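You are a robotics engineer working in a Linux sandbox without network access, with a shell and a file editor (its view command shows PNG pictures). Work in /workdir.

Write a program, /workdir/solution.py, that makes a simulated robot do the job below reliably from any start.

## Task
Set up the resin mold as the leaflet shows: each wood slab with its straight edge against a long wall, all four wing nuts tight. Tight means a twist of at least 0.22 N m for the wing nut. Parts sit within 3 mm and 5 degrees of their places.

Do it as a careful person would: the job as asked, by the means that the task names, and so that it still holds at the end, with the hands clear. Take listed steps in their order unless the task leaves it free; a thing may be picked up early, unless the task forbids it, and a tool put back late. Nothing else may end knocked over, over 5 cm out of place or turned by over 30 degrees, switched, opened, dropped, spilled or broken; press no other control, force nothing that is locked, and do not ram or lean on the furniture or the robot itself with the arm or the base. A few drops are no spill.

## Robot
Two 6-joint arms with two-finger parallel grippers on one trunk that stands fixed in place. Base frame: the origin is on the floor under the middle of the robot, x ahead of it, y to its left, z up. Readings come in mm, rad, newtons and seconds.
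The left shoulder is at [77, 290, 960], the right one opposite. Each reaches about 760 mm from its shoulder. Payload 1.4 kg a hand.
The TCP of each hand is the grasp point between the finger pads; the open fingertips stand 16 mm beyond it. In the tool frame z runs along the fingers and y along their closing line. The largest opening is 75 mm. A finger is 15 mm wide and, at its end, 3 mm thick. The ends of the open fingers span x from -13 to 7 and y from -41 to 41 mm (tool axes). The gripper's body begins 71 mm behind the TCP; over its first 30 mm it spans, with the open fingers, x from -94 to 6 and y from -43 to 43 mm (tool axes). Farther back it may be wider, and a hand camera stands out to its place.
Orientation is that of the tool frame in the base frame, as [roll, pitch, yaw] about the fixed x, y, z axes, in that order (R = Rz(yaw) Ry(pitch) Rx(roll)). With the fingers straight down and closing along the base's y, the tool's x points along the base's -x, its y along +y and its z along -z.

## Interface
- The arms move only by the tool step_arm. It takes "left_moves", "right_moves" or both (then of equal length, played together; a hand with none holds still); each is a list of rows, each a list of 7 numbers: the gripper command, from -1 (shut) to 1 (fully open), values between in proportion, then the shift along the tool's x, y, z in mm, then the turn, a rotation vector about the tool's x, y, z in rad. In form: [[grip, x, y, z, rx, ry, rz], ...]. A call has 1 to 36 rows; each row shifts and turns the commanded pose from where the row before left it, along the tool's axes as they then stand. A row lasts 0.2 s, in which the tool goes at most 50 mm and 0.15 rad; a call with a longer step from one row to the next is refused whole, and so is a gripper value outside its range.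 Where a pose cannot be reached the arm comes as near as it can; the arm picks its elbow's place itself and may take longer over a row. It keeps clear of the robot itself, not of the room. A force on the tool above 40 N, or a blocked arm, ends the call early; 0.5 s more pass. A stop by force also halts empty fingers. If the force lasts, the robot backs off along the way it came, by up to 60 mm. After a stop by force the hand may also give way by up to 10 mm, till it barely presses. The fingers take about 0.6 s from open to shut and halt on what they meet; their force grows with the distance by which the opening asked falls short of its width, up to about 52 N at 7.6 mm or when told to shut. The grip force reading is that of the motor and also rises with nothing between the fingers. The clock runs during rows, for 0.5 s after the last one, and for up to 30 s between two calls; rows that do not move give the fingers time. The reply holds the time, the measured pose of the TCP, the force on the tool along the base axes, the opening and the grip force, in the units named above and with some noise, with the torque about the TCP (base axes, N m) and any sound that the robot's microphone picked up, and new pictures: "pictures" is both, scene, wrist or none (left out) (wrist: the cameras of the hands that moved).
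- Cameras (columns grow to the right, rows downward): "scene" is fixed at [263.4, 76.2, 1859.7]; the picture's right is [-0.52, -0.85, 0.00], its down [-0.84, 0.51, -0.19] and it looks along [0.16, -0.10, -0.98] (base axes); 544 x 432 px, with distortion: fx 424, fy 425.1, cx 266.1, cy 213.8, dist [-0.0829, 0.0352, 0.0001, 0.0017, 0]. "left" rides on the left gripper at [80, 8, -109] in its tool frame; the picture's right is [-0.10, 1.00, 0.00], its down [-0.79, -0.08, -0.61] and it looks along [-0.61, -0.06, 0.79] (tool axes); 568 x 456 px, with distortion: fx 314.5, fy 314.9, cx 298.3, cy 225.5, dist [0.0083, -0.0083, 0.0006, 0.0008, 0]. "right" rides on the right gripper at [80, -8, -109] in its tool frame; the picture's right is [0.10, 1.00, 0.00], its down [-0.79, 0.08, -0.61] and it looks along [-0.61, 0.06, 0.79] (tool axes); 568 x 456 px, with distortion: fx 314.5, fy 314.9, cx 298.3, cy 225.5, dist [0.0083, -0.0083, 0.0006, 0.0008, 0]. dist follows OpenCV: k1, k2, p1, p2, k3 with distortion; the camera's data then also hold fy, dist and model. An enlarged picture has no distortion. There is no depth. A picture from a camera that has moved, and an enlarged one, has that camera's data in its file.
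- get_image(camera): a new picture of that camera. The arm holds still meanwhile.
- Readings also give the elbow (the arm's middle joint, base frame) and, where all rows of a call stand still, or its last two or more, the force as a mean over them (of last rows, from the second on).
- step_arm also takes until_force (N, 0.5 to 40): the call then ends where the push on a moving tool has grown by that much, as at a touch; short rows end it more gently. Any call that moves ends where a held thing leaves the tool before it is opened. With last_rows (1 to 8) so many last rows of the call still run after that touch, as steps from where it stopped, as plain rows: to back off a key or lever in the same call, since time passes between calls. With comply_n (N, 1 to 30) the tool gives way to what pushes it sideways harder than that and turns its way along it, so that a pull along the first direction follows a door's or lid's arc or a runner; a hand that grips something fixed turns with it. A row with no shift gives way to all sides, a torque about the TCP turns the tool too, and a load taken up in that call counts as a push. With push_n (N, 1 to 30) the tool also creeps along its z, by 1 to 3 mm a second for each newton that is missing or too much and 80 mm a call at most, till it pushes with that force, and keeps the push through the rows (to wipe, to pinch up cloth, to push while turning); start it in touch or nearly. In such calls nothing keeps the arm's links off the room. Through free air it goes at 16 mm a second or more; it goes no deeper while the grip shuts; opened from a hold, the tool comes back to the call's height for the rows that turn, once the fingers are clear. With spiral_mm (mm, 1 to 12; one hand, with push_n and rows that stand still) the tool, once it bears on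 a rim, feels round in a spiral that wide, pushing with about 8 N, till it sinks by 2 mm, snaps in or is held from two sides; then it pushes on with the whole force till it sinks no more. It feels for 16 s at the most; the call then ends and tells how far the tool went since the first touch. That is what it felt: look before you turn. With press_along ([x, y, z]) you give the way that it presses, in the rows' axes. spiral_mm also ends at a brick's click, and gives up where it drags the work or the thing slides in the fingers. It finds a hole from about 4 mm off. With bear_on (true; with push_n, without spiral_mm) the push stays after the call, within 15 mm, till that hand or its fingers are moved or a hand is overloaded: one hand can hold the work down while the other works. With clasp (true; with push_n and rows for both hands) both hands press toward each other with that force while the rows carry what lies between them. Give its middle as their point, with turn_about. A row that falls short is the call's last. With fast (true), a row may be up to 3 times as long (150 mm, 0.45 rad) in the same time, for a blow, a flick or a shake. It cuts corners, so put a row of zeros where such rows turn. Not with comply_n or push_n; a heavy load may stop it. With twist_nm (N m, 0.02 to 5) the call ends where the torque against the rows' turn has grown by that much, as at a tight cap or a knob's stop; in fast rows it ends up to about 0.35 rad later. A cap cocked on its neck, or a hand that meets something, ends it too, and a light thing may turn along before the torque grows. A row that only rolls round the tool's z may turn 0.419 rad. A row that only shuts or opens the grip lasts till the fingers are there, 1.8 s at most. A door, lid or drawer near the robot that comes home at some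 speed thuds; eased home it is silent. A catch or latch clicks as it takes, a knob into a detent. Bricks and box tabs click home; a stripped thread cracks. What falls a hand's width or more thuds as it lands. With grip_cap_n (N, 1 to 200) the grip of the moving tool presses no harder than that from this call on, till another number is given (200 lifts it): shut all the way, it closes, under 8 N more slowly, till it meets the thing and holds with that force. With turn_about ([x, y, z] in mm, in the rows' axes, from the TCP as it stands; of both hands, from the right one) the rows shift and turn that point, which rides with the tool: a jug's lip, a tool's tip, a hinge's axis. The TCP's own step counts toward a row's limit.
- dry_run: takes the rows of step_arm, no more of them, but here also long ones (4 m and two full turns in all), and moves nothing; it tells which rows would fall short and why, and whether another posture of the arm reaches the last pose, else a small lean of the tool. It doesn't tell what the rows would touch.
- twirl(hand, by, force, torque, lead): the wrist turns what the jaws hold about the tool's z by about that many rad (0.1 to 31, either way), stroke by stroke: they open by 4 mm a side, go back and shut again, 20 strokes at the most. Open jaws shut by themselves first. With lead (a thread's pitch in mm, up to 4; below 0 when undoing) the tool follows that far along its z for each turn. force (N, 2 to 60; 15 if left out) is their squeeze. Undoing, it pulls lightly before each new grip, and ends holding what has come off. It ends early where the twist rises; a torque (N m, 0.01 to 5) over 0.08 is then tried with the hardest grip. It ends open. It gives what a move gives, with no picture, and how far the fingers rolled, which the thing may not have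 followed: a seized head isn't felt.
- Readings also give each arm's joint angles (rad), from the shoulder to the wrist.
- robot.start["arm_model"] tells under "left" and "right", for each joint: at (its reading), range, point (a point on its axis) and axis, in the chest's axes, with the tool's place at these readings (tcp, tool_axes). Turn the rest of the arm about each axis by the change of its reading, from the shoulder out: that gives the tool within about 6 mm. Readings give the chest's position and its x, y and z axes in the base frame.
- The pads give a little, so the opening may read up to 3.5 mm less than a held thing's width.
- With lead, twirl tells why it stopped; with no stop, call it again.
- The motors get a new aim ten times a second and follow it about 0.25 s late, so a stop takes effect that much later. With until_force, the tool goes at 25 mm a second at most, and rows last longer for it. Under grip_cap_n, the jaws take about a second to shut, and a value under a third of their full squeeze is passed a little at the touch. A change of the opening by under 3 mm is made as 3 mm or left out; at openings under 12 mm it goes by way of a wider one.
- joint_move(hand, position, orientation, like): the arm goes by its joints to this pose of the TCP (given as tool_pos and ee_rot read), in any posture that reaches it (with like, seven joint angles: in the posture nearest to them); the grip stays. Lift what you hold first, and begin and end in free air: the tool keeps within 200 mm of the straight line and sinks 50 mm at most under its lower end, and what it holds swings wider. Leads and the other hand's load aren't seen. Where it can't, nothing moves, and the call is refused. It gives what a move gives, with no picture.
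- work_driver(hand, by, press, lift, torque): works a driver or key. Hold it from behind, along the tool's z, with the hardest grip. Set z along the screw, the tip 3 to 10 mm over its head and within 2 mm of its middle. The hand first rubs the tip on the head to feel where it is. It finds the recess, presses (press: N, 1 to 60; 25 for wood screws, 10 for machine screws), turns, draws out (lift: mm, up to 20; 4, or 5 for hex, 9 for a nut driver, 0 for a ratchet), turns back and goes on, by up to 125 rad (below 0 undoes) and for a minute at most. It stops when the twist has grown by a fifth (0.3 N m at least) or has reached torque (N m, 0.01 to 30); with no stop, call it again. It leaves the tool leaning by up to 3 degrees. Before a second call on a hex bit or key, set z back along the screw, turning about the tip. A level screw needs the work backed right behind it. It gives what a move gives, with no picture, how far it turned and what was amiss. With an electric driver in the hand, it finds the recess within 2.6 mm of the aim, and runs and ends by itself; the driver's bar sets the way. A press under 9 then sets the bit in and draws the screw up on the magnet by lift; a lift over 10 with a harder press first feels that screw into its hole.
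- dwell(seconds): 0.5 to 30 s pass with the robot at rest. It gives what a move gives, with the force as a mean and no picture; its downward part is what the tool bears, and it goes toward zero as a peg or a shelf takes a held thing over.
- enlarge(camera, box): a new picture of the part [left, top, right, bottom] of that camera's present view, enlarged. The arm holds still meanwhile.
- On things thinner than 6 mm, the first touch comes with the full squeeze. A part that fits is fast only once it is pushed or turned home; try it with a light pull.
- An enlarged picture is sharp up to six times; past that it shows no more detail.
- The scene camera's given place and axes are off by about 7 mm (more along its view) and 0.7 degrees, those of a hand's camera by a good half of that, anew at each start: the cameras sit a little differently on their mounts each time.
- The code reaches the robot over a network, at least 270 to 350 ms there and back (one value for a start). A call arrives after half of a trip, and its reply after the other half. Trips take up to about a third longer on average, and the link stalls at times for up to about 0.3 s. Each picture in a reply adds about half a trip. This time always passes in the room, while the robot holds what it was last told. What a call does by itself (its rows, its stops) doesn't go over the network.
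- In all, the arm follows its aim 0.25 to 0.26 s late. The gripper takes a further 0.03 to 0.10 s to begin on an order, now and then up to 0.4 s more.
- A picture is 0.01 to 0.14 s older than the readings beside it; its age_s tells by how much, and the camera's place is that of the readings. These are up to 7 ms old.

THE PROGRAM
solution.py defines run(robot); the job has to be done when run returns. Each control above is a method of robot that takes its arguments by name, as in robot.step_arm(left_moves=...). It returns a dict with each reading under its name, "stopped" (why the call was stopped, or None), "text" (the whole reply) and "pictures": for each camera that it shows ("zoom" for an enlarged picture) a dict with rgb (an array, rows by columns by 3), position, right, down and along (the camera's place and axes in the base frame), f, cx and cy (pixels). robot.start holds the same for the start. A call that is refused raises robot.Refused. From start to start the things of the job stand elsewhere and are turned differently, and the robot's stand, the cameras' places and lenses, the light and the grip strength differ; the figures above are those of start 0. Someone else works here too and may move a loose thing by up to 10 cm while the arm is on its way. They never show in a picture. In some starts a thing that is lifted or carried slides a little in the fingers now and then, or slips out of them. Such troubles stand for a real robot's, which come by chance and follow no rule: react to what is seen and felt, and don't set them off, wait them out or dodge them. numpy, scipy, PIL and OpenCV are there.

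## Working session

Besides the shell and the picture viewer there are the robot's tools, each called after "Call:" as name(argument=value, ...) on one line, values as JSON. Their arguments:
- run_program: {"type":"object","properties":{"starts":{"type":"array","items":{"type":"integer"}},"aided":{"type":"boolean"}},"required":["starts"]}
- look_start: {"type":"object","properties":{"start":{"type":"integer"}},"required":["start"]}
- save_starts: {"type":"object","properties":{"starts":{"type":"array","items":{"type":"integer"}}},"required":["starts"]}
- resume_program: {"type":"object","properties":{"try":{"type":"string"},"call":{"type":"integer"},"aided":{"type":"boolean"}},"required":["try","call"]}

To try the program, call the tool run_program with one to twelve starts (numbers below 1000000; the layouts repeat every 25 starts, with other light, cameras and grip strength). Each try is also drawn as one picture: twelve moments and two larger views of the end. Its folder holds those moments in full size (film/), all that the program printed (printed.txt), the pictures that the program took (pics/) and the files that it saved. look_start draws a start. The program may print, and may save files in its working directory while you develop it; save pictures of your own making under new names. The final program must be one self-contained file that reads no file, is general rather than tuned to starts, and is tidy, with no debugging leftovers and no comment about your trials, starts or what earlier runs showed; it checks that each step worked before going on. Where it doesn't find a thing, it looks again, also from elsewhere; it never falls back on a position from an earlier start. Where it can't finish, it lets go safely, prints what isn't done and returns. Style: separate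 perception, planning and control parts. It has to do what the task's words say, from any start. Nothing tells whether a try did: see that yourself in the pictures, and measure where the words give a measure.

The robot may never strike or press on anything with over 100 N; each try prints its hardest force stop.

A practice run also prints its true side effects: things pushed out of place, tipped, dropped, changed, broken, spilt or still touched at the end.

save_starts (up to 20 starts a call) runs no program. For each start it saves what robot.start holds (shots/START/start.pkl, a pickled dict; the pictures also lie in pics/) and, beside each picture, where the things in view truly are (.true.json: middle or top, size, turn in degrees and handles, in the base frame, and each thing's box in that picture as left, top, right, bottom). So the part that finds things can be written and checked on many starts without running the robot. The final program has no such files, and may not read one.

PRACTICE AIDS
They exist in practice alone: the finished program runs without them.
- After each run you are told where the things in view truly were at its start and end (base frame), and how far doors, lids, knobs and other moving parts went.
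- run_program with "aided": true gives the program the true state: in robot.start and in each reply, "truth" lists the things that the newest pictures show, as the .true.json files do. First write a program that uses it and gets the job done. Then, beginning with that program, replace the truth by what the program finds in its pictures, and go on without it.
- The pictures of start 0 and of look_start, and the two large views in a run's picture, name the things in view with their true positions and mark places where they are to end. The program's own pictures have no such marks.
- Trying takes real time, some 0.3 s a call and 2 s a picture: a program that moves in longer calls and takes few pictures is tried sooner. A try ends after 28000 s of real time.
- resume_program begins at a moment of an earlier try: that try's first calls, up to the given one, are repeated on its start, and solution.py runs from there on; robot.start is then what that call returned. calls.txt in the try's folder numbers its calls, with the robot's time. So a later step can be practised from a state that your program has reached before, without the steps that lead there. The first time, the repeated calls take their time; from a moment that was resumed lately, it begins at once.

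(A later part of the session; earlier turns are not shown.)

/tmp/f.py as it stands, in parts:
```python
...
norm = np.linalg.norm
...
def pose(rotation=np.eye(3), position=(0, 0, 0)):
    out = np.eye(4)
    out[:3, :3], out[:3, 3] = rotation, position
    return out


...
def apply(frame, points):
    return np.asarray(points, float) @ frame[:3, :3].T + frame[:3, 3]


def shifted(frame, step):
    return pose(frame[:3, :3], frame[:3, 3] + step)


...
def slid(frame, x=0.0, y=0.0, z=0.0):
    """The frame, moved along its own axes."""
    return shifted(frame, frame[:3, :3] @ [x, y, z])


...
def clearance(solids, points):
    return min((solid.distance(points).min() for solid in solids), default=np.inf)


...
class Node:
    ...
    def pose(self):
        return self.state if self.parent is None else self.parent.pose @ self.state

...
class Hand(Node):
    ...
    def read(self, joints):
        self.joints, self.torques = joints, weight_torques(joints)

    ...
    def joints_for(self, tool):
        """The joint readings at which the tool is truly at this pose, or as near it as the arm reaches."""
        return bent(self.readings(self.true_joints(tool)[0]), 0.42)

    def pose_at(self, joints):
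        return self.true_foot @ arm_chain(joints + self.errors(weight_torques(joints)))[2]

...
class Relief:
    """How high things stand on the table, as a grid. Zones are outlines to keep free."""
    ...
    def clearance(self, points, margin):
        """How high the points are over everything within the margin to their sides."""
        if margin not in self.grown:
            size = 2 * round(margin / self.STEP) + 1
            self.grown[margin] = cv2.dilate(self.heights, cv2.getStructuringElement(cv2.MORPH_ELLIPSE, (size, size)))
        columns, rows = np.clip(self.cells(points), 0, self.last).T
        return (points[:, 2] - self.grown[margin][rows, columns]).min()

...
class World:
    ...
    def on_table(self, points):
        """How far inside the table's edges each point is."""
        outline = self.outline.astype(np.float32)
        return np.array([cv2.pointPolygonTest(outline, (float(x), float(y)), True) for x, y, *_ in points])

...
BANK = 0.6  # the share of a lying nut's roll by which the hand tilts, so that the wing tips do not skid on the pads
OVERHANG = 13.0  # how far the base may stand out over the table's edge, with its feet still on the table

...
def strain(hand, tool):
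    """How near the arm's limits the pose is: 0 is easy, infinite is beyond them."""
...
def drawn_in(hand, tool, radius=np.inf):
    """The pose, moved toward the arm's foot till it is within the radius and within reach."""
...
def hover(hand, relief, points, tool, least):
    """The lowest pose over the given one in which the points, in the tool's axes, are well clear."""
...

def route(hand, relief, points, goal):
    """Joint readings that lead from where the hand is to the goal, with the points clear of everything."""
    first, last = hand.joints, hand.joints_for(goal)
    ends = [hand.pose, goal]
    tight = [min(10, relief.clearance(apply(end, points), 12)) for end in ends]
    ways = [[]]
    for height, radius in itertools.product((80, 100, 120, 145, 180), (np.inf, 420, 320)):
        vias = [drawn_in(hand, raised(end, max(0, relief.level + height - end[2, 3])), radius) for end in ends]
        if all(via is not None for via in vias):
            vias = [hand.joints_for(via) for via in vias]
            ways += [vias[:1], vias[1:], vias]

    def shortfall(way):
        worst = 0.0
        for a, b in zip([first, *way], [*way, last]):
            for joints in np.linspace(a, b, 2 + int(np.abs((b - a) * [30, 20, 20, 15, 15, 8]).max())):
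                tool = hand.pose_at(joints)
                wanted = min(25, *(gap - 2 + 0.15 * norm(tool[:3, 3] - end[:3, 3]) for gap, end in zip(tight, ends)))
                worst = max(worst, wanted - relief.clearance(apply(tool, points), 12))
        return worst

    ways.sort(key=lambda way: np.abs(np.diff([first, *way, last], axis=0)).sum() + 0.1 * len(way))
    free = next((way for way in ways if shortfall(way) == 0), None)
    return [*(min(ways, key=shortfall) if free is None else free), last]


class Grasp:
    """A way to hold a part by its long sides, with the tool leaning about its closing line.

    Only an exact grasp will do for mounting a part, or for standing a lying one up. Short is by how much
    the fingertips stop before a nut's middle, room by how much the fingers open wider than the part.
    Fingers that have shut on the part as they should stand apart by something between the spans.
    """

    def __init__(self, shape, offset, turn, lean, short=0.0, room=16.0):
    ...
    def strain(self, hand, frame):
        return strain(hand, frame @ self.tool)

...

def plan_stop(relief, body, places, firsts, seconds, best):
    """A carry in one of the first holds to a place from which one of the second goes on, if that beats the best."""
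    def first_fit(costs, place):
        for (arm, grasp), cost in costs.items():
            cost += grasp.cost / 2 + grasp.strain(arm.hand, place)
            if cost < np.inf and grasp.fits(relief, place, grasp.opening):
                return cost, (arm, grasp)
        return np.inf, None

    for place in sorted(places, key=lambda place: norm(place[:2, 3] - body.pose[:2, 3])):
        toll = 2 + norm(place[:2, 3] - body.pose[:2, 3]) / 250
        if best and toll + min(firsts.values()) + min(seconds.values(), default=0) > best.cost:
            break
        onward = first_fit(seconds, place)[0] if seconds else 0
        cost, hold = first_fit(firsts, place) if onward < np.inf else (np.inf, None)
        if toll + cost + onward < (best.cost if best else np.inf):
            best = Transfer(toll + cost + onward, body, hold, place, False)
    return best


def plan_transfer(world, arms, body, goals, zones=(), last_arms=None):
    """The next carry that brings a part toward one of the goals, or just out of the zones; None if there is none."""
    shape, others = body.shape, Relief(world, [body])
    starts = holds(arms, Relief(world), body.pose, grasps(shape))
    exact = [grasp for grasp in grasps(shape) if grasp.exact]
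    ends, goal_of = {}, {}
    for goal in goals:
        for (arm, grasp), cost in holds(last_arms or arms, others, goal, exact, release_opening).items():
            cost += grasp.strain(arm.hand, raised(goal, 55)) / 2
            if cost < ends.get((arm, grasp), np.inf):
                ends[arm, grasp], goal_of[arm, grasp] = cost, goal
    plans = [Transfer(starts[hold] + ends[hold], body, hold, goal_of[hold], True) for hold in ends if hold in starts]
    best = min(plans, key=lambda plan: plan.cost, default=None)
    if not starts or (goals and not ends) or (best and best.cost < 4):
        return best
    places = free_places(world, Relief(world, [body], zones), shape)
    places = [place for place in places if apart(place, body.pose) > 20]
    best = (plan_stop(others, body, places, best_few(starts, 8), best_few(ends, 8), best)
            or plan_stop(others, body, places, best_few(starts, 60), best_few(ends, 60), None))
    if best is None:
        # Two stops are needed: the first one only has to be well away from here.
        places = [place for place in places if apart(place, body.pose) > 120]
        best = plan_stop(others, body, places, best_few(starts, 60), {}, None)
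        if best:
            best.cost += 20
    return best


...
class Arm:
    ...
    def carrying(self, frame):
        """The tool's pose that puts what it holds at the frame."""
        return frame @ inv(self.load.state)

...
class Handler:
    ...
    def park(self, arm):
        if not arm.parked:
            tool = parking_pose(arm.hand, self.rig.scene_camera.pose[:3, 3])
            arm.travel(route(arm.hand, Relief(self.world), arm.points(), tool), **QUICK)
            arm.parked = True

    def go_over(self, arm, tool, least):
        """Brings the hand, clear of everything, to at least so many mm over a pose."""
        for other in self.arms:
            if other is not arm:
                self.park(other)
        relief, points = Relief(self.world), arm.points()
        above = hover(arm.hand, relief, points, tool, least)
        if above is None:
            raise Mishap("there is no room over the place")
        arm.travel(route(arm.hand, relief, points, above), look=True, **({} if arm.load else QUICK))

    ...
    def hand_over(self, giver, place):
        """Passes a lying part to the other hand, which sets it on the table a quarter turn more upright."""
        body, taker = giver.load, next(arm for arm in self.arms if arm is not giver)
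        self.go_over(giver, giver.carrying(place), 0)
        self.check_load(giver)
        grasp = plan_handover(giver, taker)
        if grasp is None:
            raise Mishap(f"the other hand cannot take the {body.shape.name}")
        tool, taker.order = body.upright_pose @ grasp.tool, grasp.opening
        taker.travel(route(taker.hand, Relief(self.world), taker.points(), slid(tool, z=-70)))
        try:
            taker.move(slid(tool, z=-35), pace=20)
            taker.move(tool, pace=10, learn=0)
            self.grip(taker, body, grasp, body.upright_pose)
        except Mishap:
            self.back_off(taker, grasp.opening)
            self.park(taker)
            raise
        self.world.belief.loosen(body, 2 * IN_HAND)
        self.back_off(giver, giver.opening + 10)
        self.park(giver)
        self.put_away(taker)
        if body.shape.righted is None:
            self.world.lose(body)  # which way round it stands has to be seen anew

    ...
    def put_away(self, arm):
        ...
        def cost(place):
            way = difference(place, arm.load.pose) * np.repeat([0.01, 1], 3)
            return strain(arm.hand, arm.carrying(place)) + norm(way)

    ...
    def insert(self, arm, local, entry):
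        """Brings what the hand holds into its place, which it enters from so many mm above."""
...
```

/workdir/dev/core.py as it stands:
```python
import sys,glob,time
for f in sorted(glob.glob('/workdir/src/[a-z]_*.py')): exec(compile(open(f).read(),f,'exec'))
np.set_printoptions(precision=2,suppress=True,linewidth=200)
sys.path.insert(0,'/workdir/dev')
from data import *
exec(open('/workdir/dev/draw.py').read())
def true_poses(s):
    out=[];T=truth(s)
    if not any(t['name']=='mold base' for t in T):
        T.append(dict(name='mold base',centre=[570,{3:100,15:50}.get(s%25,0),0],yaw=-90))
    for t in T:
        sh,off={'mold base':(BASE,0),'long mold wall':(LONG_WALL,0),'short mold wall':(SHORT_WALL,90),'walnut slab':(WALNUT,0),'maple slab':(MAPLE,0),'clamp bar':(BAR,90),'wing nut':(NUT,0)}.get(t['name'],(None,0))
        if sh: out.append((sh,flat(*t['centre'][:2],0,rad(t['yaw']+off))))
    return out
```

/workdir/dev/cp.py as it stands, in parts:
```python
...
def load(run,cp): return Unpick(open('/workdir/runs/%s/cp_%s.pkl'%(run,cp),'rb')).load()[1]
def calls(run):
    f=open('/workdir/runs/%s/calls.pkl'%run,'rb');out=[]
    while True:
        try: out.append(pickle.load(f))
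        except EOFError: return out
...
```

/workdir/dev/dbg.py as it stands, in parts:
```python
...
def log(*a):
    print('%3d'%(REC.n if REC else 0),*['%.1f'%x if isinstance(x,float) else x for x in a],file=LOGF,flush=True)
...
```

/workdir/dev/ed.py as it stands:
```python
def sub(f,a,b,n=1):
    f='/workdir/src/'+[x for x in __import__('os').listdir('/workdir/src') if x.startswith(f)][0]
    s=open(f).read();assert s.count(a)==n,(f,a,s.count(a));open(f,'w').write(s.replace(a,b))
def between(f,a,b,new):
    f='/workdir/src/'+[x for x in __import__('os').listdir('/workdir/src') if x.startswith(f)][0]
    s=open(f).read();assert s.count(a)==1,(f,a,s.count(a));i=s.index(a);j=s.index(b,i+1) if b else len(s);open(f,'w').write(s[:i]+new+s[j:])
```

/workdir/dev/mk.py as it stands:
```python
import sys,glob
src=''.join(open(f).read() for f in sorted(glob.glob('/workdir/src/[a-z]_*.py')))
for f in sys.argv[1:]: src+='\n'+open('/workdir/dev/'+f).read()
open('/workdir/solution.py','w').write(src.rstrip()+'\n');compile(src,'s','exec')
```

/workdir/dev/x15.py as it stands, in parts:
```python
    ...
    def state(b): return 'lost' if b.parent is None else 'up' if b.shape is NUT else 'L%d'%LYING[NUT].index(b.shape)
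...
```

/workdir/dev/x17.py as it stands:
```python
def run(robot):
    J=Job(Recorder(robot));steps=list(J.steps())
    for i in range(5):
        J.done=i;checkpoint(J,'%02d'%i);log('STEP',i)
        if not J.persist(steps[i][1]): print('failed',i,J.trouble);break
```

View /workdir/runs/063_start179/film.png

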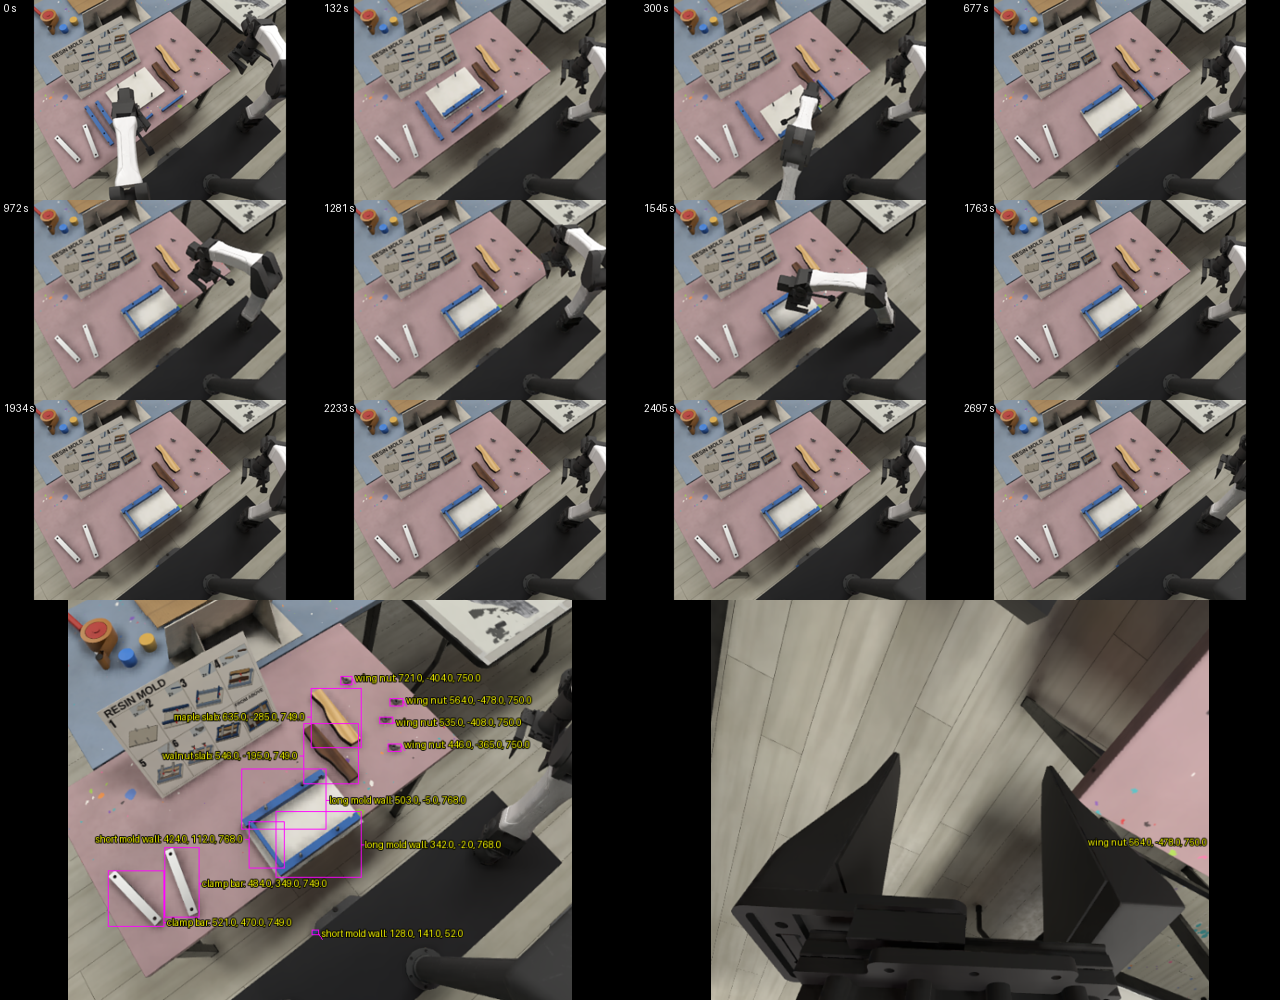

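```bash
cd /workdir; cat > dev/t57.py <<'EOF'
exec(open('/workdir/dev/cp.py').read())
# exposure of carried parts to the table's edge, from recorded commands
rows_all=[]
for run in sys.argv[1:]:
    try: W=load(run,'01').world
    except Exception as e: print(run,e);continue
    C=calls(run);last=C[0][2];step=0
    steps=[(int(l.split()[0]),int(l.split()[2])) for l in open('/workdir/runs/%s/log.txt'%run) if ' STEP ' in l]
    for n,(name,k,d) in enumerate(C):
        if name=='step_arm':
            for a in ('left','right'):
                R=k.get(a+'_moves')
                if R and R[0][0]==-1 and 2<last[a+'_grip_width']<60:
                    T=pose(Rotation.from_euler('xyz',last[a+'_ee_rot']).as_matrix(),last[a+'_tool_pos']);P=[T[:3,3]]
                    for r in R: T=T@pose(Rotation.from_rotvec(r[4:]).as_matrix(),r[1:4]);P.append(T[:3,3])
                    P=np.array(P);L=norm(np.diff(P,axis=0),axis=1)
                    if norm(P[-1,:2]-P[0,:2])>25 and P[:,2].max()>W.level+60:
                        m=W.on_table(P);st=max(s for c,s in steps if c<n)
                        rows_all.append((run,n,st,m[0],m[-1],m.min(),L.sum(),L[m[1:]<20].sum(),L[m[1:]<50].sum(),P[:,2].max()-W.level))
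        if 'left_tool_pos' in d: last=d
A=np.array([r[2:] for r in rows_all])
for st in sorted(set(A[:,0])):
    B=A[A[:,0]==st];print(int(st),len(B),'len %.0f'%B[:,4].sum(),'<20: %.2f <50: %.2f'%(B[:,5].sum()/B[:,4].sum(),B[:,6].sum()/B[:,4].sum()),'detours',(B[:,3]<np.minimum(np.minimum(B[:,1],B[:,2]),60)-10).sum(),'end margins',np.percentile(B[:,2],[0,25,50]),'height',np.percentile(B[:,7],[25,50,90]))
print(A[:,5].sum()/A[:,4].sum(),A[:,6].sum()/A[:,4].sum())
for r in rows_all:
    if r[5]<min(r[3],r[4],40)-15: print(r[:3],np.array(r[3:]))
EOF
python dev/t57.py $(ls -d runs/047* runs/041* | cut -d/ -f2); grep -h -B1 -A12 "ALERT" runs/0{33,40,41,47}_*/log.txt | grep -E "ALERT|found" | cut -c1-120
```

```text
1 24 len 7612 <20: 0.00 <50: 0.00 detours 0 end margins [143.6 147.4 150.5] height [118.5 129.5 146.6]
2 85 len 21026 <20: 0.02 <50: 0.10 detours 6 end margins [14.4 60.1 93.3] height [ 74.9  84.5 141.1]
3 26 len 4117 <20: 0.06 <50: 0.16 detours 3 end margins [71.4 82.4 84.5] height [79.8 81.  97.7]
4 31 len 6761 <20: 0.06 <50: 0.18 detours 6 end margins [ 8.2 82.  86. ] height [ 79.1  83.4 142.8]
5 42 len 16544 <20: 0.02 <50: 0.12 detours 8 end margins [26.3 47.9 54.9] height [ 97.9 116.2 150.8]
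6 23 len 2492 <20: 0.27 <50: 0.36 detours 1 end margins [79.1 84.3 89.3] height [ 76.3  77.8 172.4]
7 26 len 10940 <20: 0.01 <50: 0.06 detours 7 end margins [107.3 114.9 119.7] height [119.  121.3 179.7]
8 18 len 2803 <20: 0.25 <50: 0.31 detours 0 end margins [77.8 80.5 86.5] height [ 78.3  79.6 189.9]
9 23 len 8440 <20: 0.00 <50: 0.01 detours 0 end margins [63.2 82.6 84.5] height [100.4 104.  116.2]
10 26 len 14914 <20: 0.00 <50: 0.00 detours 0 end margins [40.9 70.8 79.6] height [130.2 144.7 183.6]
11 65 len 16583 <20: 0.18 <50: 0.40 detours 10 end margins [-0.5 14.7 74.5] height [ 63.4  74.5 100.8]
12 42 len 13668 <20: 0.11 <50: 0.37 detours 3 end margins [-10.9   0.6  13.6] height [78.8 92.1 96.6]
13 42 len 18997 <20: 0.01 <50: 0.05 detours 1 end margins [  9.3  46.4 156.2] height [ 78.4 129.7 146. ]
14 43 len 16434 <20: 0.02 <50: 0.07 detours 1 end margins [  6.9  53.1 154. ] height [ 88.1  95.9 134.7]
15 46 len 3995 <20: 0.00 <50: 0.00 detours 0 end margins [131.  143.6 174.6] height [61.3 66.3 76.1]
0.04704345308984315 0.13368743630333318
('041_start125', 243, 11) [ 25.6  16.5 -13.3 482.2 111.1 307.4  97.3]
('041_start125', 288, 12) [ 59.4  28.7  -4.1 396.3 109.7 198.1  78.9]
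('041_start126', 165, 7) [ 64.2 109.8  15.4 321.6  26.7 134.3 115.1]
('041_start127', 125, 5) [ 56.8  40.9 -18.1 574.6 125.6 281.5 184.7]
('041_start127', 146, 7) [129.6 107.3  12.7 430.5  20.4 132.5 182.3]
('041_start127', 162, 7) [103.4 108.7  10.1 381.5  16.8 107.1 119.6]
('041_start128', 185, 5) [ 82.2  59.4  -1.7 320.5 103.3 195.1 115.5]
('041_start128', 278, 11) [ 24.1   4.4 -20.1 502.8 200.1 384.4 101.3]
('041_start129', 126, 4) [ 52.   86.5  19.8 207.7  13.4 144.7 102.6]
('041_start129', 258, 11) [ 26.    3.7 -17.6 496.9 192.9 345.3 100.7]
('041_start130', 225, 11) [ 39.7   2.9 -60.6 477.8 452.4 477.8 139.4]
('041_start130', 275, 12) [111.8  25.6   7.5 348.5  61.7 156.1  83.2]
('041_start133', 106, 3) [ 47.4  75.1   1.3 443.2  91.4 332.7 144.1]
('041_start134', 207, 5) [108.8  50.5  16.7 420.5  21.2 187.1 146.7]
('041_start134', 318, 11) [ 16.2   2.1 -28.3 496.1 198.9 436.6  99.5]
('047_start137', 142, 7) [151.9 126.6  13.2 473.7  23.5 119.  181. ]
('047_start140', 140, 5) [ 67.2  47.2  16.3 587.5  33.4 156.6 151. ]
('047_start140', 285, 12) [ 49.7  15.3 -31.2 412.7 204.7 297.8  76.7]
('047_start141', 106, 3) [ 41.4  84.1  10.9 189.8  29.6 140.5  93.4]
('047_start141', 253, 11) [ 25.9   4.7 -75.  532.  524.  532.  143.3]
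('047_start142', 110, 4) [ 28.3  87.5   2.4 207.7 114.9 160.7 102.2]
('047_start143', 156, 4) [ 51.8  15.9  -2.  217.8 194.5 217.8 145. ]
('047_start143', 183, 4) [ 58.3  65.1  17.5 392.5  32.3 146.1 121.5]
('047_start143', 210, 5) [116.   55.4  14.4 593.1  15.  158.5 149.3]
('047_start143', 326, 11) [ 21.9  16.  -17.3 504.1 150.2 304.5  98.5]
('047_start144', 37, 2) [ 27.9  26.7 -24.6 210.5 149.2 210.5  79.1]
('047_start144', 98, 3) [ 24.5  82.4  -6.3 206.8 112.3 159.9  94.7]
('047_start145', 53, 2) [ 56.   44.1 -23.6 226.3 130.8 220.   79.1]
('047_start145', 139, 5) [ 88.9  54.   18.5 428.   12.  195.5 145.1]
('047_start145', 235, 11) [ 23.1   6.6 -21.5 483.1 189.9 367.6  99.1]
411   ALERT dropped wing nut [ 711.3 -272.2  768.4]
 28   ALERT dropped long wall [524.  247.4 843.6]
161   ALERT dropped maple slab [ 509.9 -304.7  769.2]
170    found maple slab True 1.00 [ 503.4 -304.4    0.    -0.    -0.    -1.2] False
209   ALERT dropped clamp bar [602.5 354.8 767.5]
 96   ALERT dropped long wall [407.  310.8 772. ]
157   ALERT dropped walnut slab [ 406.9 -291.   762.2]
165    found walnut slab True 1.00 [ 416.2 -286.7   -0.     0.     0.    83.9] False
 50   ALERT dropped short wall [408.3 140.9 784.8]
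 58    found short wall False 0.89 [409.8 106.7   0.   -0.   -0.   87.8] False
233   ALERT dropped clamp bar [618.6 398.5 763.5]
459   ALERT dropped wing nut [411.3 -66.5 739.9]
 77   ALERT dropped long wall [556.3 240.3 779.3]
368   ALERT dropped wing nut [ 450.1 -170.3  785.9]
165   ALERT dropped maple slab [ 557.4 -248.6  766.7]
172    found maple slab True 1.00 [ 551.2 -249.4    0.    -0.    -0.     0.8] False
179   ALERT dropped maple slab [ 548.2 -250.7  831.1]
186    found maple slab True 1.00 [ 546.7 -250.9    0.    -0.    -0.     3.7] False
258   ALERT dropped maple slab [ 497.6 -286.5  770.1]
267    found maple slab True 1.00 [ 491.8 -286.5    0.    -0.    -0.     2. ] False
147   ALERT dropped maple slab [ 461.4 -102.   807.6]
154    found maple slab True 1.00 [ 469.  -132.3    0.    -0.    -0.    20.4] False
476   ALERT dropped wing nut [404.  -69.5 749.3]
161   ALERT dropped maple slab [ 481.1 -228.2  841.4]
170    found maple slab True 1.00 [ 491.1 -271.6    0.    -0.    -0.    17.9] False
212   ALERT dropped clamp bar [672.7 307.5 895.5]
227   ALERT dropped clamp bar [672.9 302.7 761.2]
 56   ALERT dropped short wall [377.4 140.3 779.9]
 65    found short wall False 0.89 [367.  122.5   0.   -0.   -0.   59.9] False
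149   ALERT dropped walnut slab [ 435.9 -276.7  828.4]
156    found walnut slab True 0.80 [ 362.8 -327.8   -0.     0.    -0.   108.8] False
 50   ALERT dropped short wall [415.9 234.3 828.8]
 57    found short wall True 1.00 [422.9 200.3  -0.   -0.   -0.  116.3] False
113   ALERT dropped short wall [ 402.9 -192.6  768.5]
121    found short wall True 0.81 [ 400.5 -194.1    0.    -0.    -0.   177.9] False
129   ALERT dropped short wall [420.9 -65.9 799.7]
137    found short wall False 0.89 [ 418.8 -105.8   -0.    -0.    -0.     1.2] False
232   ALERT dropped maple slab [535.6 -86.2 849.6]
```

```bash
cd /workdir; cp -r src src_notch; cat > /tmp/p.py <<'EOF'
import sys;sys.path.insert(0,'/workdir/dev')
from ed import *
sub('f_','''OVERHANG = 13.0 ''','''BRINK = 80.0  # a part that falls this near the table's edge may go over it
OVERHANG = 13.0 ''')
between('f_','def route(hand, relief, points, goal):','class Grasp:','''def peril(world, points):
    """How far the points are into the brink of the table: 0 is clear of it, 1 is at the edge."""
    return np.maximum(0, 1 - world.on_table(points) / BRINK)


def route(world, arm, goal):
    """Joint readings that lead the hand to the goal clear of everything, and keep what it holds over the table."""
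    hand, relief, points = arm.hand, Relief(world), arm.points()
    first, last, ends = hand.joints, hand.joints_for(goal), [hand.pose, goal]
    tight = [min(10, relief.clearance(apply(end, points), 12)) for end in ends]
    ways, detours = [[]], [(0, np.inf), (0, 420), (0, 320)] + [(BRINK, np.inf)] * (arm.load is not None)
    for height, (inland, radius) in itertools.product((80, 100, 120, 145, 180), detours):
        vias = [shifted(end, (inland * peril(world, [end[:3, 3]])[0] if inland else 0, 0,
                              max(0, relief.level + height - end[2, 3]))) for end in ends]
        vias = [drawn_in(hand, via, radius) for via in vias]
        if all(via is not None for via in vias):
            vias = [hand.joints_for(via) for via in vias]
            ways += [vias[:1], vias[1:], vias]

    def poses(way):
        return [hand.pose_at(joints) for a, b in zip([first, *way], [*way, last])
                for joints in np.linspace(a, b, 2 + int(np.abs((b - a) * [30, 20, 20, 15, 15, 8]).max()))]

    def cost(way):
        length = np.abs(np.diff([first, *way, last], axis=0)).sum() + 0.1 * len(way)
        if arm.load is None:
            return length
        track = np.array([apply(tool, arm.load.state[:3, 3]) for tool in poses(way)])
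        return length + norm(np.diff(track, axis=0), axis=1) @ peril(world, track[1:]) ** 2 / 40

    def shortfall(way):
        worst = 0.0
        for tool in poses(way):
            wanted = min(25, *(gap - 2 + 0.15 * norm(tool[:3, 3] - end[:3, 3]) for gap, end in zip(tight, ends)))
            worst = max(worst, wanted - relief.clearance(apply(tool, points), 12))
        return worst

    ways.sort(key=cost)
    free = next((way for way in ways if shortfall(way) == 0), None)
    return [*(min(ways, key=shortfall) if free is None else free), last]


''')
sub('h_','route(arm.hand, Relief(self.world), arm.points(), tool)','route(self.world, arm, tool)')
sub('h_','''        relief, points = Relief(self.world), arm.points()
        above = hover(arm.hand, relief, points, tool, least)
''','''        above = hover(arm.hand, Relief(self.world), arm.points(), tool, least)
''')
sub('h_','route(arm.hand, relief, points, above)','route(self.world, arm, above)')
sub('h_','route(taker.hand, Relief(self.world), taker.points(), slid(tool, z=-70))','route(self.world, taker, slid(tool, z=-70))')
sub('h_','return strain(arm.hand, arm.carrying(place)) + norm(way)','return strain(arm.hand, arm.carrying(place)) + norm(way) + 2 * peril(self.world, [place[:3, 3]])[0]')
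sub('f_','def plan_stop(relief, body, places,','def plan_stop(world, body, places,')
sub('f_','''    for place in sorted(places, key=lambda place: norm(place[:2, 3] - body.pose[:2, 3])):
        toll = 2 + norm(place[:2, 3] - body.pose[:2, 3]) / 250
''','''    relief, spots = Relief(world, [body]), np.reshape([place[:2, 3] for place in places], (-1, 2))
    tolls = 2 + norm(spots - body.pose[:2, 3], axis=1) / 250 + 3 * peril(world, spots) ** 2
    for toll, place in sorted(zip(tolls, places), key=lambda entry: entry[0]):
''')
sub('f_','plan_stop(others, body','plan_stop(world, body',3)
EOF
python /tmp/p.py; python dev/final.py /tmp/f.py; grep -c "did not go in" runs/0{33,40,41,47}_*/log.txt | grep -v ":0"; grep -h MISHAP runs/0{40,41,47}_*/log.txt | cut -c5-70 | sed 's/row [0-9]*//' | sort | uniq -c | sort -rn; for r in runs/0{40,41,47}_*/log.txt; do awk '/STEP/{s=$3} / work /{w[s]++} END{printf "%s ",FILENAME; for(i=1;i<15;i++) if(i!=6&&i!=8) printf "%3d",w[i]; print ""}' $r; done
```

```text
unused run
unused local edges _eye
unused top set()
undefined set()
2792 lines
runs/040_start117/log.txt:3
runs/041_start128/log.txt:1
runs/047_start146/log.txt:1
      9 MISHAP the right arm was stopped: stopped in  (right hand): t
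      8 MISHAP the walnut slab is not where it was
      7 MISHAP the wing nut is not where it was
      5 MISHAP the short wall did not go in
      4 MISHAP the left arm was stopped: stopped in  (left hand): the
      1 MISHAP the wing nut lies beyond the reach of this grasp
      1 MISHAP the right arm was stopped: stopped in  (right hand): 
      1 MISHAP the long wall is not where it was
      1 MISHAP the clamp bar is not where it was
runs/040_start112/log.txt   1  1  1  1  1  1  2  1  1  1  4  1
runs/040_start113/log.txt   1  1  1  3  1  1  1  1  1  1  1  1
runs/040_start114/log.txt   1  1  1  4  1  1  1  1  1  1  1  1
runs/040_start115/log.txt   1  1  1  3  1  1  1  1  1  1  1  5
runs/040_start116/log.txt   1  1  1  5  1  1  1  1  1  1  5  1
runs/040_start117/log.txt   1  1 19  3  1  2  1  1  2  1  3  1
runs/040_start118/log.txt   1  1  3  1  1  1  1  1  5  1  1  1
runs/040_start119/log.txt   1  1  1  3  1  1  1  1  1  5  1  1
runs/040_start120/log.txt   1  1  2  1  1  1  1  1  1  1  4  1
runs/040_start121/log.txt   2  1  3  4  1  1  1  1  1  2  1  1
runs/040_start122/log.txt   1  1  7  4  1  1  1  1  4  1  1  1
runs/040_start123/log.txt   1  1  1  4  1  1  1  1  2  1  1  4
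runs/041_start124/log.txt   1  2  1  1  1  1  1  1  1  4  1  1
runs/041_start125/log.txt   1  1  1  1  1  1  1  1  1  1  1  1
runs/041_start126/log.txt   1  1  1  1  1  1  1  1  1  1  1  1
runs/041_start127/log.txt   1  1  1  1  1  1  1  4  1  1  1  5
runs/041_start128/log.txt   1  1 11  3  1  1  1  1  5  1  1  5
runs/041_start129/log.txt   1  1  4  4  1  1  1  1  2  1  1  1
runs/041_start130/log.txt   2  1  1  4  1  1  2  1  1  4  1  3
runs/041_start131/log.txt   1  1  1  1  1  1  1  1  1  1  1  1
runs/041_start132/log.txt   1  1  1  1  1  1  1  1  1  1  1  1
runs/041_start133/log.txt   1  1  2  3  1  1  1  1  1  1  1  1
runs/041_start134/log.txt   1  1 13  3  1  1  1  1  1  1  1  1
runs/041_start135/log.txt   1  1  1  1  0  0  0  0  0  0  0  0
runs/047_start136/log.txt   1  1  1  3  1  1  1  1  1  1  1  4
runs/047_start137/log.txt   1  1  1  2  1  1  1  1  1  1  2  3
runs/047_start138/log.txt   1  1  1  1  1  1  1  1  1  2  1  1
runs/047_start139/log.txt   1  1  1  3  1  1  1  1  2  1  5  1
runs/047_start140/log.txt   1  1  1  1  1  1  1  1  1  1  1  1
runs/047_start141/log.txt   1  1  2  3  1  1  1  1  1  1  1  1
runs/047_start142/log.txt   1  1  1  2  1  1  1  1  3  1  1  4
runs/047_start143/log.txt   1  1  1  3  1  1  1  1  2  1  2  1
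runs/047_start144/log.txt   1  1  1  1  1  1  1  1  1  5  1  1
runs/047_start145/log.txt   1  1  1  4  1  1  1  1  1  1  1  1
runs/047_start146/log.txt   2  1  1  8  1  1  1  1  1  1  3  1
runs/047_start147/log.txt   1  1  1  1  1  1  1  1  1  1  3  1
```

```bash
cd /workdir; for r in 040_start117 041_start128 041_start134; do echo == $r; sed -n '/STEP 3/,/STEP 4/p' runs/$r/log.txt | grep -E "plan|held|line|work|home|MISH|mounted|shut" | cut -c1-100; done; echo == 146;  sed -n '/STEP 4/,/STEP 5/p' runs/047_start146/log.txt | grep -E "plan|held|line|work|home|MISH|mounted|shut" | cut -c1-100
```

```text
== 040_start117
 93 plan short wall left True 0.0 [397.7 260. ] [422.9 119.1]
 97   shut 11.1 12.0
 98   held [ 3.5 -0.2 13.3  1.7 -2.2 -0. ]
100   line [ 0.1  0.   0.3  0.  -0.3  0.1]
101   work [ 0.3 -2.5 -4.5 -0.4  0.1  0.5]
102   work [-0.8 -0.3 -4.5 -0.4  0.3  0.2]
103   work [ 0.8  1.1 -5.  -0.6  0.4  0.1]
104   home [ 1.3  0.5 15.  -0.2  0.3 -0.3]
105   home [ 1.3  0.2 14.4 -0.2  0.4 -0.2]
106   home [ 1.2 -0.3 14.  -0.3  0.2 -0.1]
110   line [-1.1  1.4  0.4  0.1  0.5  0. ]
111   line [ 0.5  0.5  0.6 -0.1 -0.1  0. ]
112   work [-1.2  0.2 -7.  -0.1  0.2  0.1]
113   home [ 0.2  1.2 11.5  0.4  0.3 -0.2]
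114   home [ 0.4  1.  10.9  0.3  0.  -0.3]
115   home [-0.5  0.  10.2  0.4  0.2  0.1]
117 MISHAP the short wall did not go in
126 plan short wall left True 0.0 [420.4 210.7] [422.3 119.1]
130   shut 11.1 12.0
131   held [-0.7  0.   0.3  0.3 -0.7 -0.1]
133   line [ 0.2 -0.5  0.8  0.2 -0.1  0.1]
134   work [-1.4 -2.2  0.1 -0.3  0.5  0.1]
135   work [-1.2 -0.7 -0.6 -0.2  0.9  0.3]
136   work [ 0.8  1.9 -0.9  0.   1.7 -0.1]
137   work [ 1.6  0.5 -1.3  0.3  1.7  0.1]
138   work [ 3.3  0.8 -1.3  0.4  1.7 -0.1]
139   work [ 3.7  0.3 -0.5  0.2  1.3 -0.2]
140   work [ 2.7 -0.5 -0.4  0.   1.2 -0.1]
144   line [-0.6  0.4  0.1  0.1  0.3 -0.3]
145   work [-1.1  0.1  0.5  0.1  0.2  0. ]
146   work [-1.1  0.4 -0.1  0.1  0.8  0.1]
147   work [-0.2  1.2 -0.7  0.4  1.   0.2]
148   work [ 0.7 -0.2 -1.1  0.5  1.4  0.1]
149   work [ 3.1 -0.2 -0.8  0.5  1.3  0.1]
150   work [ 3.  -0.3 -0.7  0.1  1.1 -0.1]
151   work [ 1.9  0.  -0.8  0.3  1.2 -0. ]
153 MISHAP the short wall did not go in
162 plan short wall left True 0.0 [465.4 185.4] [423.  119.1]
166   shut 11.1 12.0
167   held [-1.6 -0.   1.4  0.4 -0.1  0. ]
169   line [ 1.6 -0.5  0.8  0.1 -0.6  0. ]
170   line [ 0.4 -0.2 -0.9  0.1 -0.1 -0. ]
171   work [ 2.1 -2.6 -8.1 -0.4 -0.4  0.3]
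172   home [ 1.9 -0.6  1.5 -0.1 -0.3 -0.1]
175   mounted short wall [-0.  -0.7 -0.   0.   0.  -0.2] 170.0 1.0
== 041_start128
 89 plan short wall left True 0.0 [409.2 284.6] [431.1 208.2]
 94   shut 11.2 12.0
 95   held [ 2.  -0.5  1.9  0.9 -1.9 -0.2]
 97   line [-1.4 -0.7 -1.9 -0.   0.   0.1]
 98   line [-0.6 -1.   4.2 -0.4  0.9 -0.1]
 99   line [-1.2  0.5  2.2 -0.2  2.6 -0.4]
100   line [-1.1  0.9 -0.8 -0.4 -0.   0.1]
101   work [ 5.   1.   1.1  0.3 -1.3  0.4]
102   work [-1.  -0.3 -0.2  0.1 -1.7  0.1]
103   work [-1.  -0.6 -0.4  0.  -2.   0.3]
104   work [-1.6  0.  -0.7  0.1 -2.1 -0.1]
105   work [-2.  -0.7 -0.5  0.  -2.2 -0.2]
106   work [-2.  -0.1 -0.7 -0.3 -2.5 -0. ]
107   work [-7.   1.2 -6.7  0.3 -1.5 -0.1]
108   home [-3.1  0.   4.7  0.2  0.5 -0.2]
109   home [-3.4  0.6  3.8  0.3  0.7 -0.2]
110   home [-3.5  0.7  2.9  0.3  0.7 -0.1]
114   line [-1.3 -0.7 -1.4 -0.1 -0.   0. ]
115   line [-0.2 -0.1  0.4  0.   0.2  0.1]
116   work [ 6.4 -0.1  1.4  0.2 -1.1  0.1]
117   work [ 3.4 -0.4 -0.6 -0.2 -2.6 -0. ]
118   work [-6.8 -0.3 -6.1 -0.2 -1.8  0.1]
119   home [-2.6 -0.3  3.4 -0.2  0.5 -0.4]
120   home [-2.8 -0.3  3.  -0.1  0.5 -0.3]
121   home [-2.5  0.7  3.  -0.   0.6  0.1]
123 MISHAP the short wall did not go in
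133 plan short wall left True 0.0 [427.4 261.5] [430.9 208. ]
139   shut 11.2 12.0
140   held [ 0.8 -0.   2.   0.4  0.2 -0. ]
142   line [ 2.5 -0.4 -0.3 -0.  -0.4 -0. ]
143   line [-0.5 -0.4 -0.1  0.1  0.3 -0.2]
144   work [ 0.7  2.3 -8.8  0.2  0.3  0.1]
145   home [ 2.2  0.6 -0.2  0.  -0.1  0.1]
148   mounted short wall [-0.   0.3 -0.  -0.   0.   0.2] 119.5 1.0
== 041_start134
118 plan short wall left True 0.0 [405.  260.4] [429.  164.2]
122   shut 11.2 12.0
123   held [-1.7 -0.   1.5 -0.   0.9  0.1]
125   line [ 2.5  0.2 -1.1 -0.2  0.3  0.2]
126   line [-0.7 -0.9 -2.4  0.1  0.1  0.1]
127   work [-2.   1.2 -1.8  0.1  0.6 -0.1]
128   work [-1.9  1.3 -2.8  0.3  1.2  0.1]
129   work [ 1.7  0.8 -3.   0.4  1.3 -0.1]
130   work [ 1.9  0.4 -3.4  0.6  1.6 -0.2]
131   work [ 2.1  0.5 -3.4  0.8  1.7  0.1]
132   work [ 1.9 -0.  -3.7  0.4  1.8  0. ]
133   work [ 2.2 -0.  -3.6  0.6  1.8 -0.1]
137   line [-1.1  0.5  0.   0.1 -0.1  0.1]
138   work [-1.9  0.1 -0.2 -0.2  0.4 -0.2]
139   work [-1.3  0.7 -1.2 -0.1  1.   0.1]
140   work [ 2.4  0.6 -2.1  0.1  1.7 -0.2]
141   work [ 2.4  0.9 -1.4  0.1  1.1 -0.2]
142   work [ 2.3 -0.4 -1.5  0.2  1.4 -0.2]
143   work [ 7.4 -0.4 -5.5  0.4  0.4  0.1]
144   home [ 3.1 -2.5  1.2 -0.3 -0.9 -0.6]
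147   mounted short wall [-0.  -0.3 -0.   0.  -0.  -0.5] 166.0 1.0
== 146
 86 plan short wall left True 0.0 [290.9   6.4] [402.4  87.7]
 90   shut 11.0 12.0
 91   held [-0.6 -0.6  0.9  1.1 -2.9 -0.5]
 93   line [ 0.6 -0.2  0.3 -0.2 -0.1 -0. ]
 94   work [ 2.9  0.6 -0.1  0.3 -0.6 -0. ]
 95   work [ 1.7 -0.6 -0.5 -0.  -1.2  0.1]
 96   work [-0.4 -0.3 -1.1 -0.2 -1.6  0.1]
 97   work [-2.5  0.8 -1.2  0.1 -1.5  0.2]
 98   work [-9.1  1.9 -4.   0.3 -0.2  0.1]
 99   work [-3.2 -0.3 -5.   0.1  0.4  0. ]
100   home [-4.9 -1.7 16.2 -1.   1.5  0.1]
101   home [-4.5 -0.7 11.  -1.   1.5  0.8]
102   home [-4.5 -0.5  7.5 -0.8  1.6  0.8]
106   line [1.  1.  3.4 0.1 2.5 0.3]
107   line [ 0.4  1.2 -0.   0.   1.4  0.1]
108   line [-2.5  0.7 -2.9  0.2  1.4 -0.1]
109   line [-2.1  0.2 -2.8  0.1  1.6 -0.4]
110   work [-2.8  3.9 -6.5  0.6  0.7  0.3]
111   home [-3.5  1.  15.9 -0.1  0.8 -0.7]
112   home [-3.2  2.1 12.4 -0.1  0.7  0.1]
113   home [-3.3  2.2  5.9 -0.1  0.6 -0.2]
115 MISHAP the short wall did not go in
124 plan short wall left True 0.0 [400.8  35.8] [402.5  88.2]
128   shut 11.0 12.0
129   held [ 1.5 -0.7  2.   1.4 -1.8 -0.1]
131   line [ 3.1 -0.5  3.2 -0.  -0.4  0.2]
132   line [-0.4  0.7 -2.1  0.1  0.1  0.2]
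133   work [-0.   1.2 -7.6  0.2  0.1  0.3]
134   home [ 0.9  0.4  1.4  0.1 -0.2  0.1]
137   mounted short wall [-0.   0.5 -0.  -0.  -0.   0.1] 161.3 1.0
```

```bash
cd /workdir; python dev/mk.py dbg.py x17.py
```

```text
(no output)
```

Call:
run_program(starts=[179,117,128,134])

```text
start 179: the program ran to its end; ended at 353 s after 130 calls; force stops 0; side effects: none; picture: runs/064_start179/film.png
truly, at the start (base frame, mm): long mold wall middle [518.0, 209.0, 753.0], turned 0.0 degrees; short mold wall middle [398.0, 74.0, 753.0], turned 4.0 degrees; walnut slab middle [546.0, -195.0, 749.0], turned 0.0 degrees; clamp bar middle [484.0, 349.0, 749.0], turned 79.0 degrees; long mold wall middle [529.0, 269.0, 753.0], turned 1.0 degrees; short mold wall middle [387.0, -128.0, 753.0], turned 0.0 degrees; maple slab middle [635.0, -285.0, 749.0], turned -4.0 degrees; clamp bar middle [521.0, 470.0, 749.0], turned -78.0 degrees; wing nut middle [446.0, -365.0, 750.0], turned 39.0 degrees; wing nut middle [535.0, -408.0, 750.0], turned -127.0 degrees; wing nut middle [564.0, -478.0, 750.0], turned 42.0 degrees; wing nut middle [721.0, -404.0, 750.0], turned 26.0 degrees; mold base middle [570.0, 0.0, 772.0], turned -90.0 degrees
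truly, at the end (base frame, mm): long mold wall middle [503.0, -6.0, 768.0], turned 89.0 degrees; short mold wall middle [423.0, 112.0, 768.0], turned 89.0 degrees; walnut slab middle [546.0, -195.0, 749.0], turned 0.0 degrees; clamp bar middle [484.0, 349.0, 749.0], turned 79.0 degrees; long mold wall middle [340.0, -3.0, 768.0], turned -91.0 degrees; short mold wall middle [419.0, -120.0, 768.0], turned -91.0 degrees; maple slab middle [635.0, -285.0, 749.0], turned -4.0 degrees; clamp bar middle [521.0, 470.0, 749.0], turned -78.0 degrees; wing nut middle [535.0, -408.0, 750.0], turned -127.0 degrees; wing nut middle [564.0, -478.0, 750.0], turned 42.0 degrees; wing nut middle [721.0, -404.0, 750.0], turned 26.0 degrees; mold base middle [422.0, -4.0, 772.0], turned -91.0 degrees; mold leaflet middle [817.0, 62.0, 873.0], turned -91.0 degrees

start 117: the program ran to its end; ended at 366 s after 129 calls; force stops 0; side effects: none; picture: runs/064_start117/film.png
truly, at the start (base frame, mm): long mold wall middle [517.0, 205.0, 753.0], turned 4.0 degrees; short mold wall middle [434.0, 28.0, 753.0], turned 5.0 degrees; walnut slab middle [537.0, -196.0, 749.0], turned -1.0 degrees; clamp bar middle [590.0, 336.0, 749.0], turned 105.0 degrees; long mold wall middle [556.0, 256.0, 753.0], turned 1.0 degrees; short mold wall middle [378.0, -89.0, 753.0], turned -10.0 degrees; maple slab middle [493.0, -289.0, 749.0], turned 1.0 degrees; clamp bar middle [466.0, 421.0, 749.0], turned 78.0 degrees; wing nut middle [408.0, -364.0, 750.0], turned -116.0 degrees; wing nut middle [474.0, -394.0, 750.0], turned -178.0 degrees; wing nut middle [596.0, -395.0, 750.0], turned 87.0 degrees; wing nut middle [723.0, -316.0, 750.0], turned 139.0 degrees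; mold base middle [570.0, 0.0, 772.0], turned -90.0 degrees
truly, at the end (base frame, mm): long mold wall middle [503.0, 2.0, 768.0], turned 91.0 degrees; short mold wall middle [420.0, 118.0, 768.0], turned 90.0 degrees; walnut slab middle [537.0, -196.0, 749.0], turned -1.0 degrees; clamp bar middle [513.0, 334.0, 749.0], turned 105.0 degrees; long mold wall middle [340.0, 1.0, 768.0], turned -89.0 degrees; short mold wall middle [424.0, -114.0, 768.0], turned -90.0 degrees; maple slab middle [493.0, -289.0, 749.0], turned 1.0 degrees; clamp bar middle [466.0, 421.0, 749.0], turned 78.0 degrees; wing nut middle [596.0, -395.0, 750.0], turned 87.0 degrees; wing nut middle [723.0, -316.0, 750.0], turned 139.0 degrees; mold base middle [422.0, 2.0, 772.0], turned -90.0 degrees; mold leaflet middle [795.0, -48.0, 873.0], turned -90.0 degrees

start 128: the program ran to its end; ended at 675 s after 197 calls; force stops 0; side effects: none; picture: runs/064_start128/film.png
truly, at the start (base frame, mm): long mold wall middle [510.0, 288.0, 753.0], turned -3.0 degrees; short mold wall middle [390.0, 180.0, 753.0], turned 156.0 degrees; walnut slab middle [572.0, -106.0, 749.0], turned 1.0 degrees; clamp bar middle [495.0, 410.0, 749.0], turned -78.0 degrees; long mold wall middle [592.0, 339.0, 753.0], turned -178.0 degrees; short mold wall middle [393.0, -35.0, 753.0], turned 24.0 degrees; maple slab middle [478.0, -180.0, 749.0], turned 3.0 degrees; clamp bar middle [623.0, 556.0, 749.0], turned -70.0 degrees; wing nut middle [378.0, -272.0, 750.0], turned -79.0 degrees; wing nut middle [485.0, -332.0, 750.0], turned 52.0 degrees; wing nut middle [615.0, -331.0, 750.0], turned 86.0 degrees; wing nut middle [699.0, -241.0, 750.0], turned -97.0 degrees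; mold base middle [570.0, 100.0, 772.0], turned -90.0 degrees
truly, at the end (base frame, mm): long mold wall middle [508.0, 100.0, 768.0], turned 91.0 degrees; short mold wall middle [424.0, 215.0, 768.0], turned 91.0 degrees; walnut slab middle [572.0, -106.0, 749.0], turned 1.0 degrees; clamp bar middle [495.0, 410.0, 749.0], turned -78.0 degrees; long mold wall middle [345.0, 97.0, 768.0], turned -89.0 degrees; short mold wall middle [430.0, -17.0, 768.0], turned -89.0 degrees; maple slab middle [478.0, -180.0, 749.0], turned 3.0 degrees; clamp bar middle [623.0, 556.0, 749.0], turned -70.0 degrees; wing nut middle [378.0, -272.0, 750.0], turned -79.0 degrees; wing nut middle [485.0, -332.0, 750.0], turned 52.0 degrees; wing nut middle [615.0, -331.0, 750.0], turned 86.0 degrees; wing nut middle [699.0, -241.0, 750.0], turned -97.0 degrees; mold base middle [427.0, 99.0, 772.0], turned -89.0 degrees; mold leaflet middle [822.0, 83.0, 873.0], turned -90.0 degrees

start 134: the program ran to its end; ended at 421 s after 156 calls; force stops 0; side effects: none; picture: runs/064_start134/film.png
truly, at the start (base frame, mm): long mold wall middle [565.0, 259.0, 753.0], turned 2.0 degrees; short mold wall middle [387.0, 249.0, 753.0], turned 7.0 degrees; walnut slab middle [490.0, -151.0, 749.0], turned 5.0 degrees; clamp bar middle [461.0, 549.0, 749.0], turned -99.0 degrees; long mold wall middle [609.0, 316.0, 753.0], turned 3.0 degrees; short mold wall middle [372.0, 74.0, 753.0], turned -11.0 degrees; maple slab middle [612.0, -244.0, 749.0], turned 1.0 degrees; clamp bar middle [617.0, 412.0, 749.0], turned -121.0 degrees; wing nut middle [397.0, -333.0, 750.0], turned 25.0 degrees; wing nut middle [563.0, -306.0, 750.0], turned 161.0 degrees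; wing nut middle [509.0, -408.0, 750.0], turned 56.0 degrees; wing nut middle [617.0, -415.0, 750.0], turned 107.0 degrees
truly, at the end (base frame, mm): long mold wall middle [338.0, 49.0, 768.0], turned -89.0 degrees; short mold wall middle [421.0, -65.0, 768.0], turned -89.0 degrees; walnut slab middle [490.0, -151.0, 749.0], turned 5.0 degrees; clamp bar middle [461.0, 549.0, 749.0], turned -99.0 degrees; long mold wall middle [501.0, 52.0, 768.0], turned 91.0 degrees; short mold wall middle [418.0, 167.0, 768.0], turned -89.0 degrees; maple slab middle [612.0, -244.0, 749.0], turned 1.0 degrees; clamp bar middle [617.0, 412.0, 749.0], turned -121.0 degrees; wing nut middle [397.0, -333.0, 750.0], turned 25.0 degrees; wing nut middle [563.0, -306.0, 750.0], turned 161.0 degrees; wing nut middle [509.0, -408.0, 750.0], turned 56.0 degrees; wing nut middle [617.0, -415.0, 750.0], turned 107.0 degrees; mold base middle [420.0, 51.0, 772.0], turned -89.0 degrees; mold leaflet middle [813.0, 53.0, 873.0], turned -89.0 degrees
```

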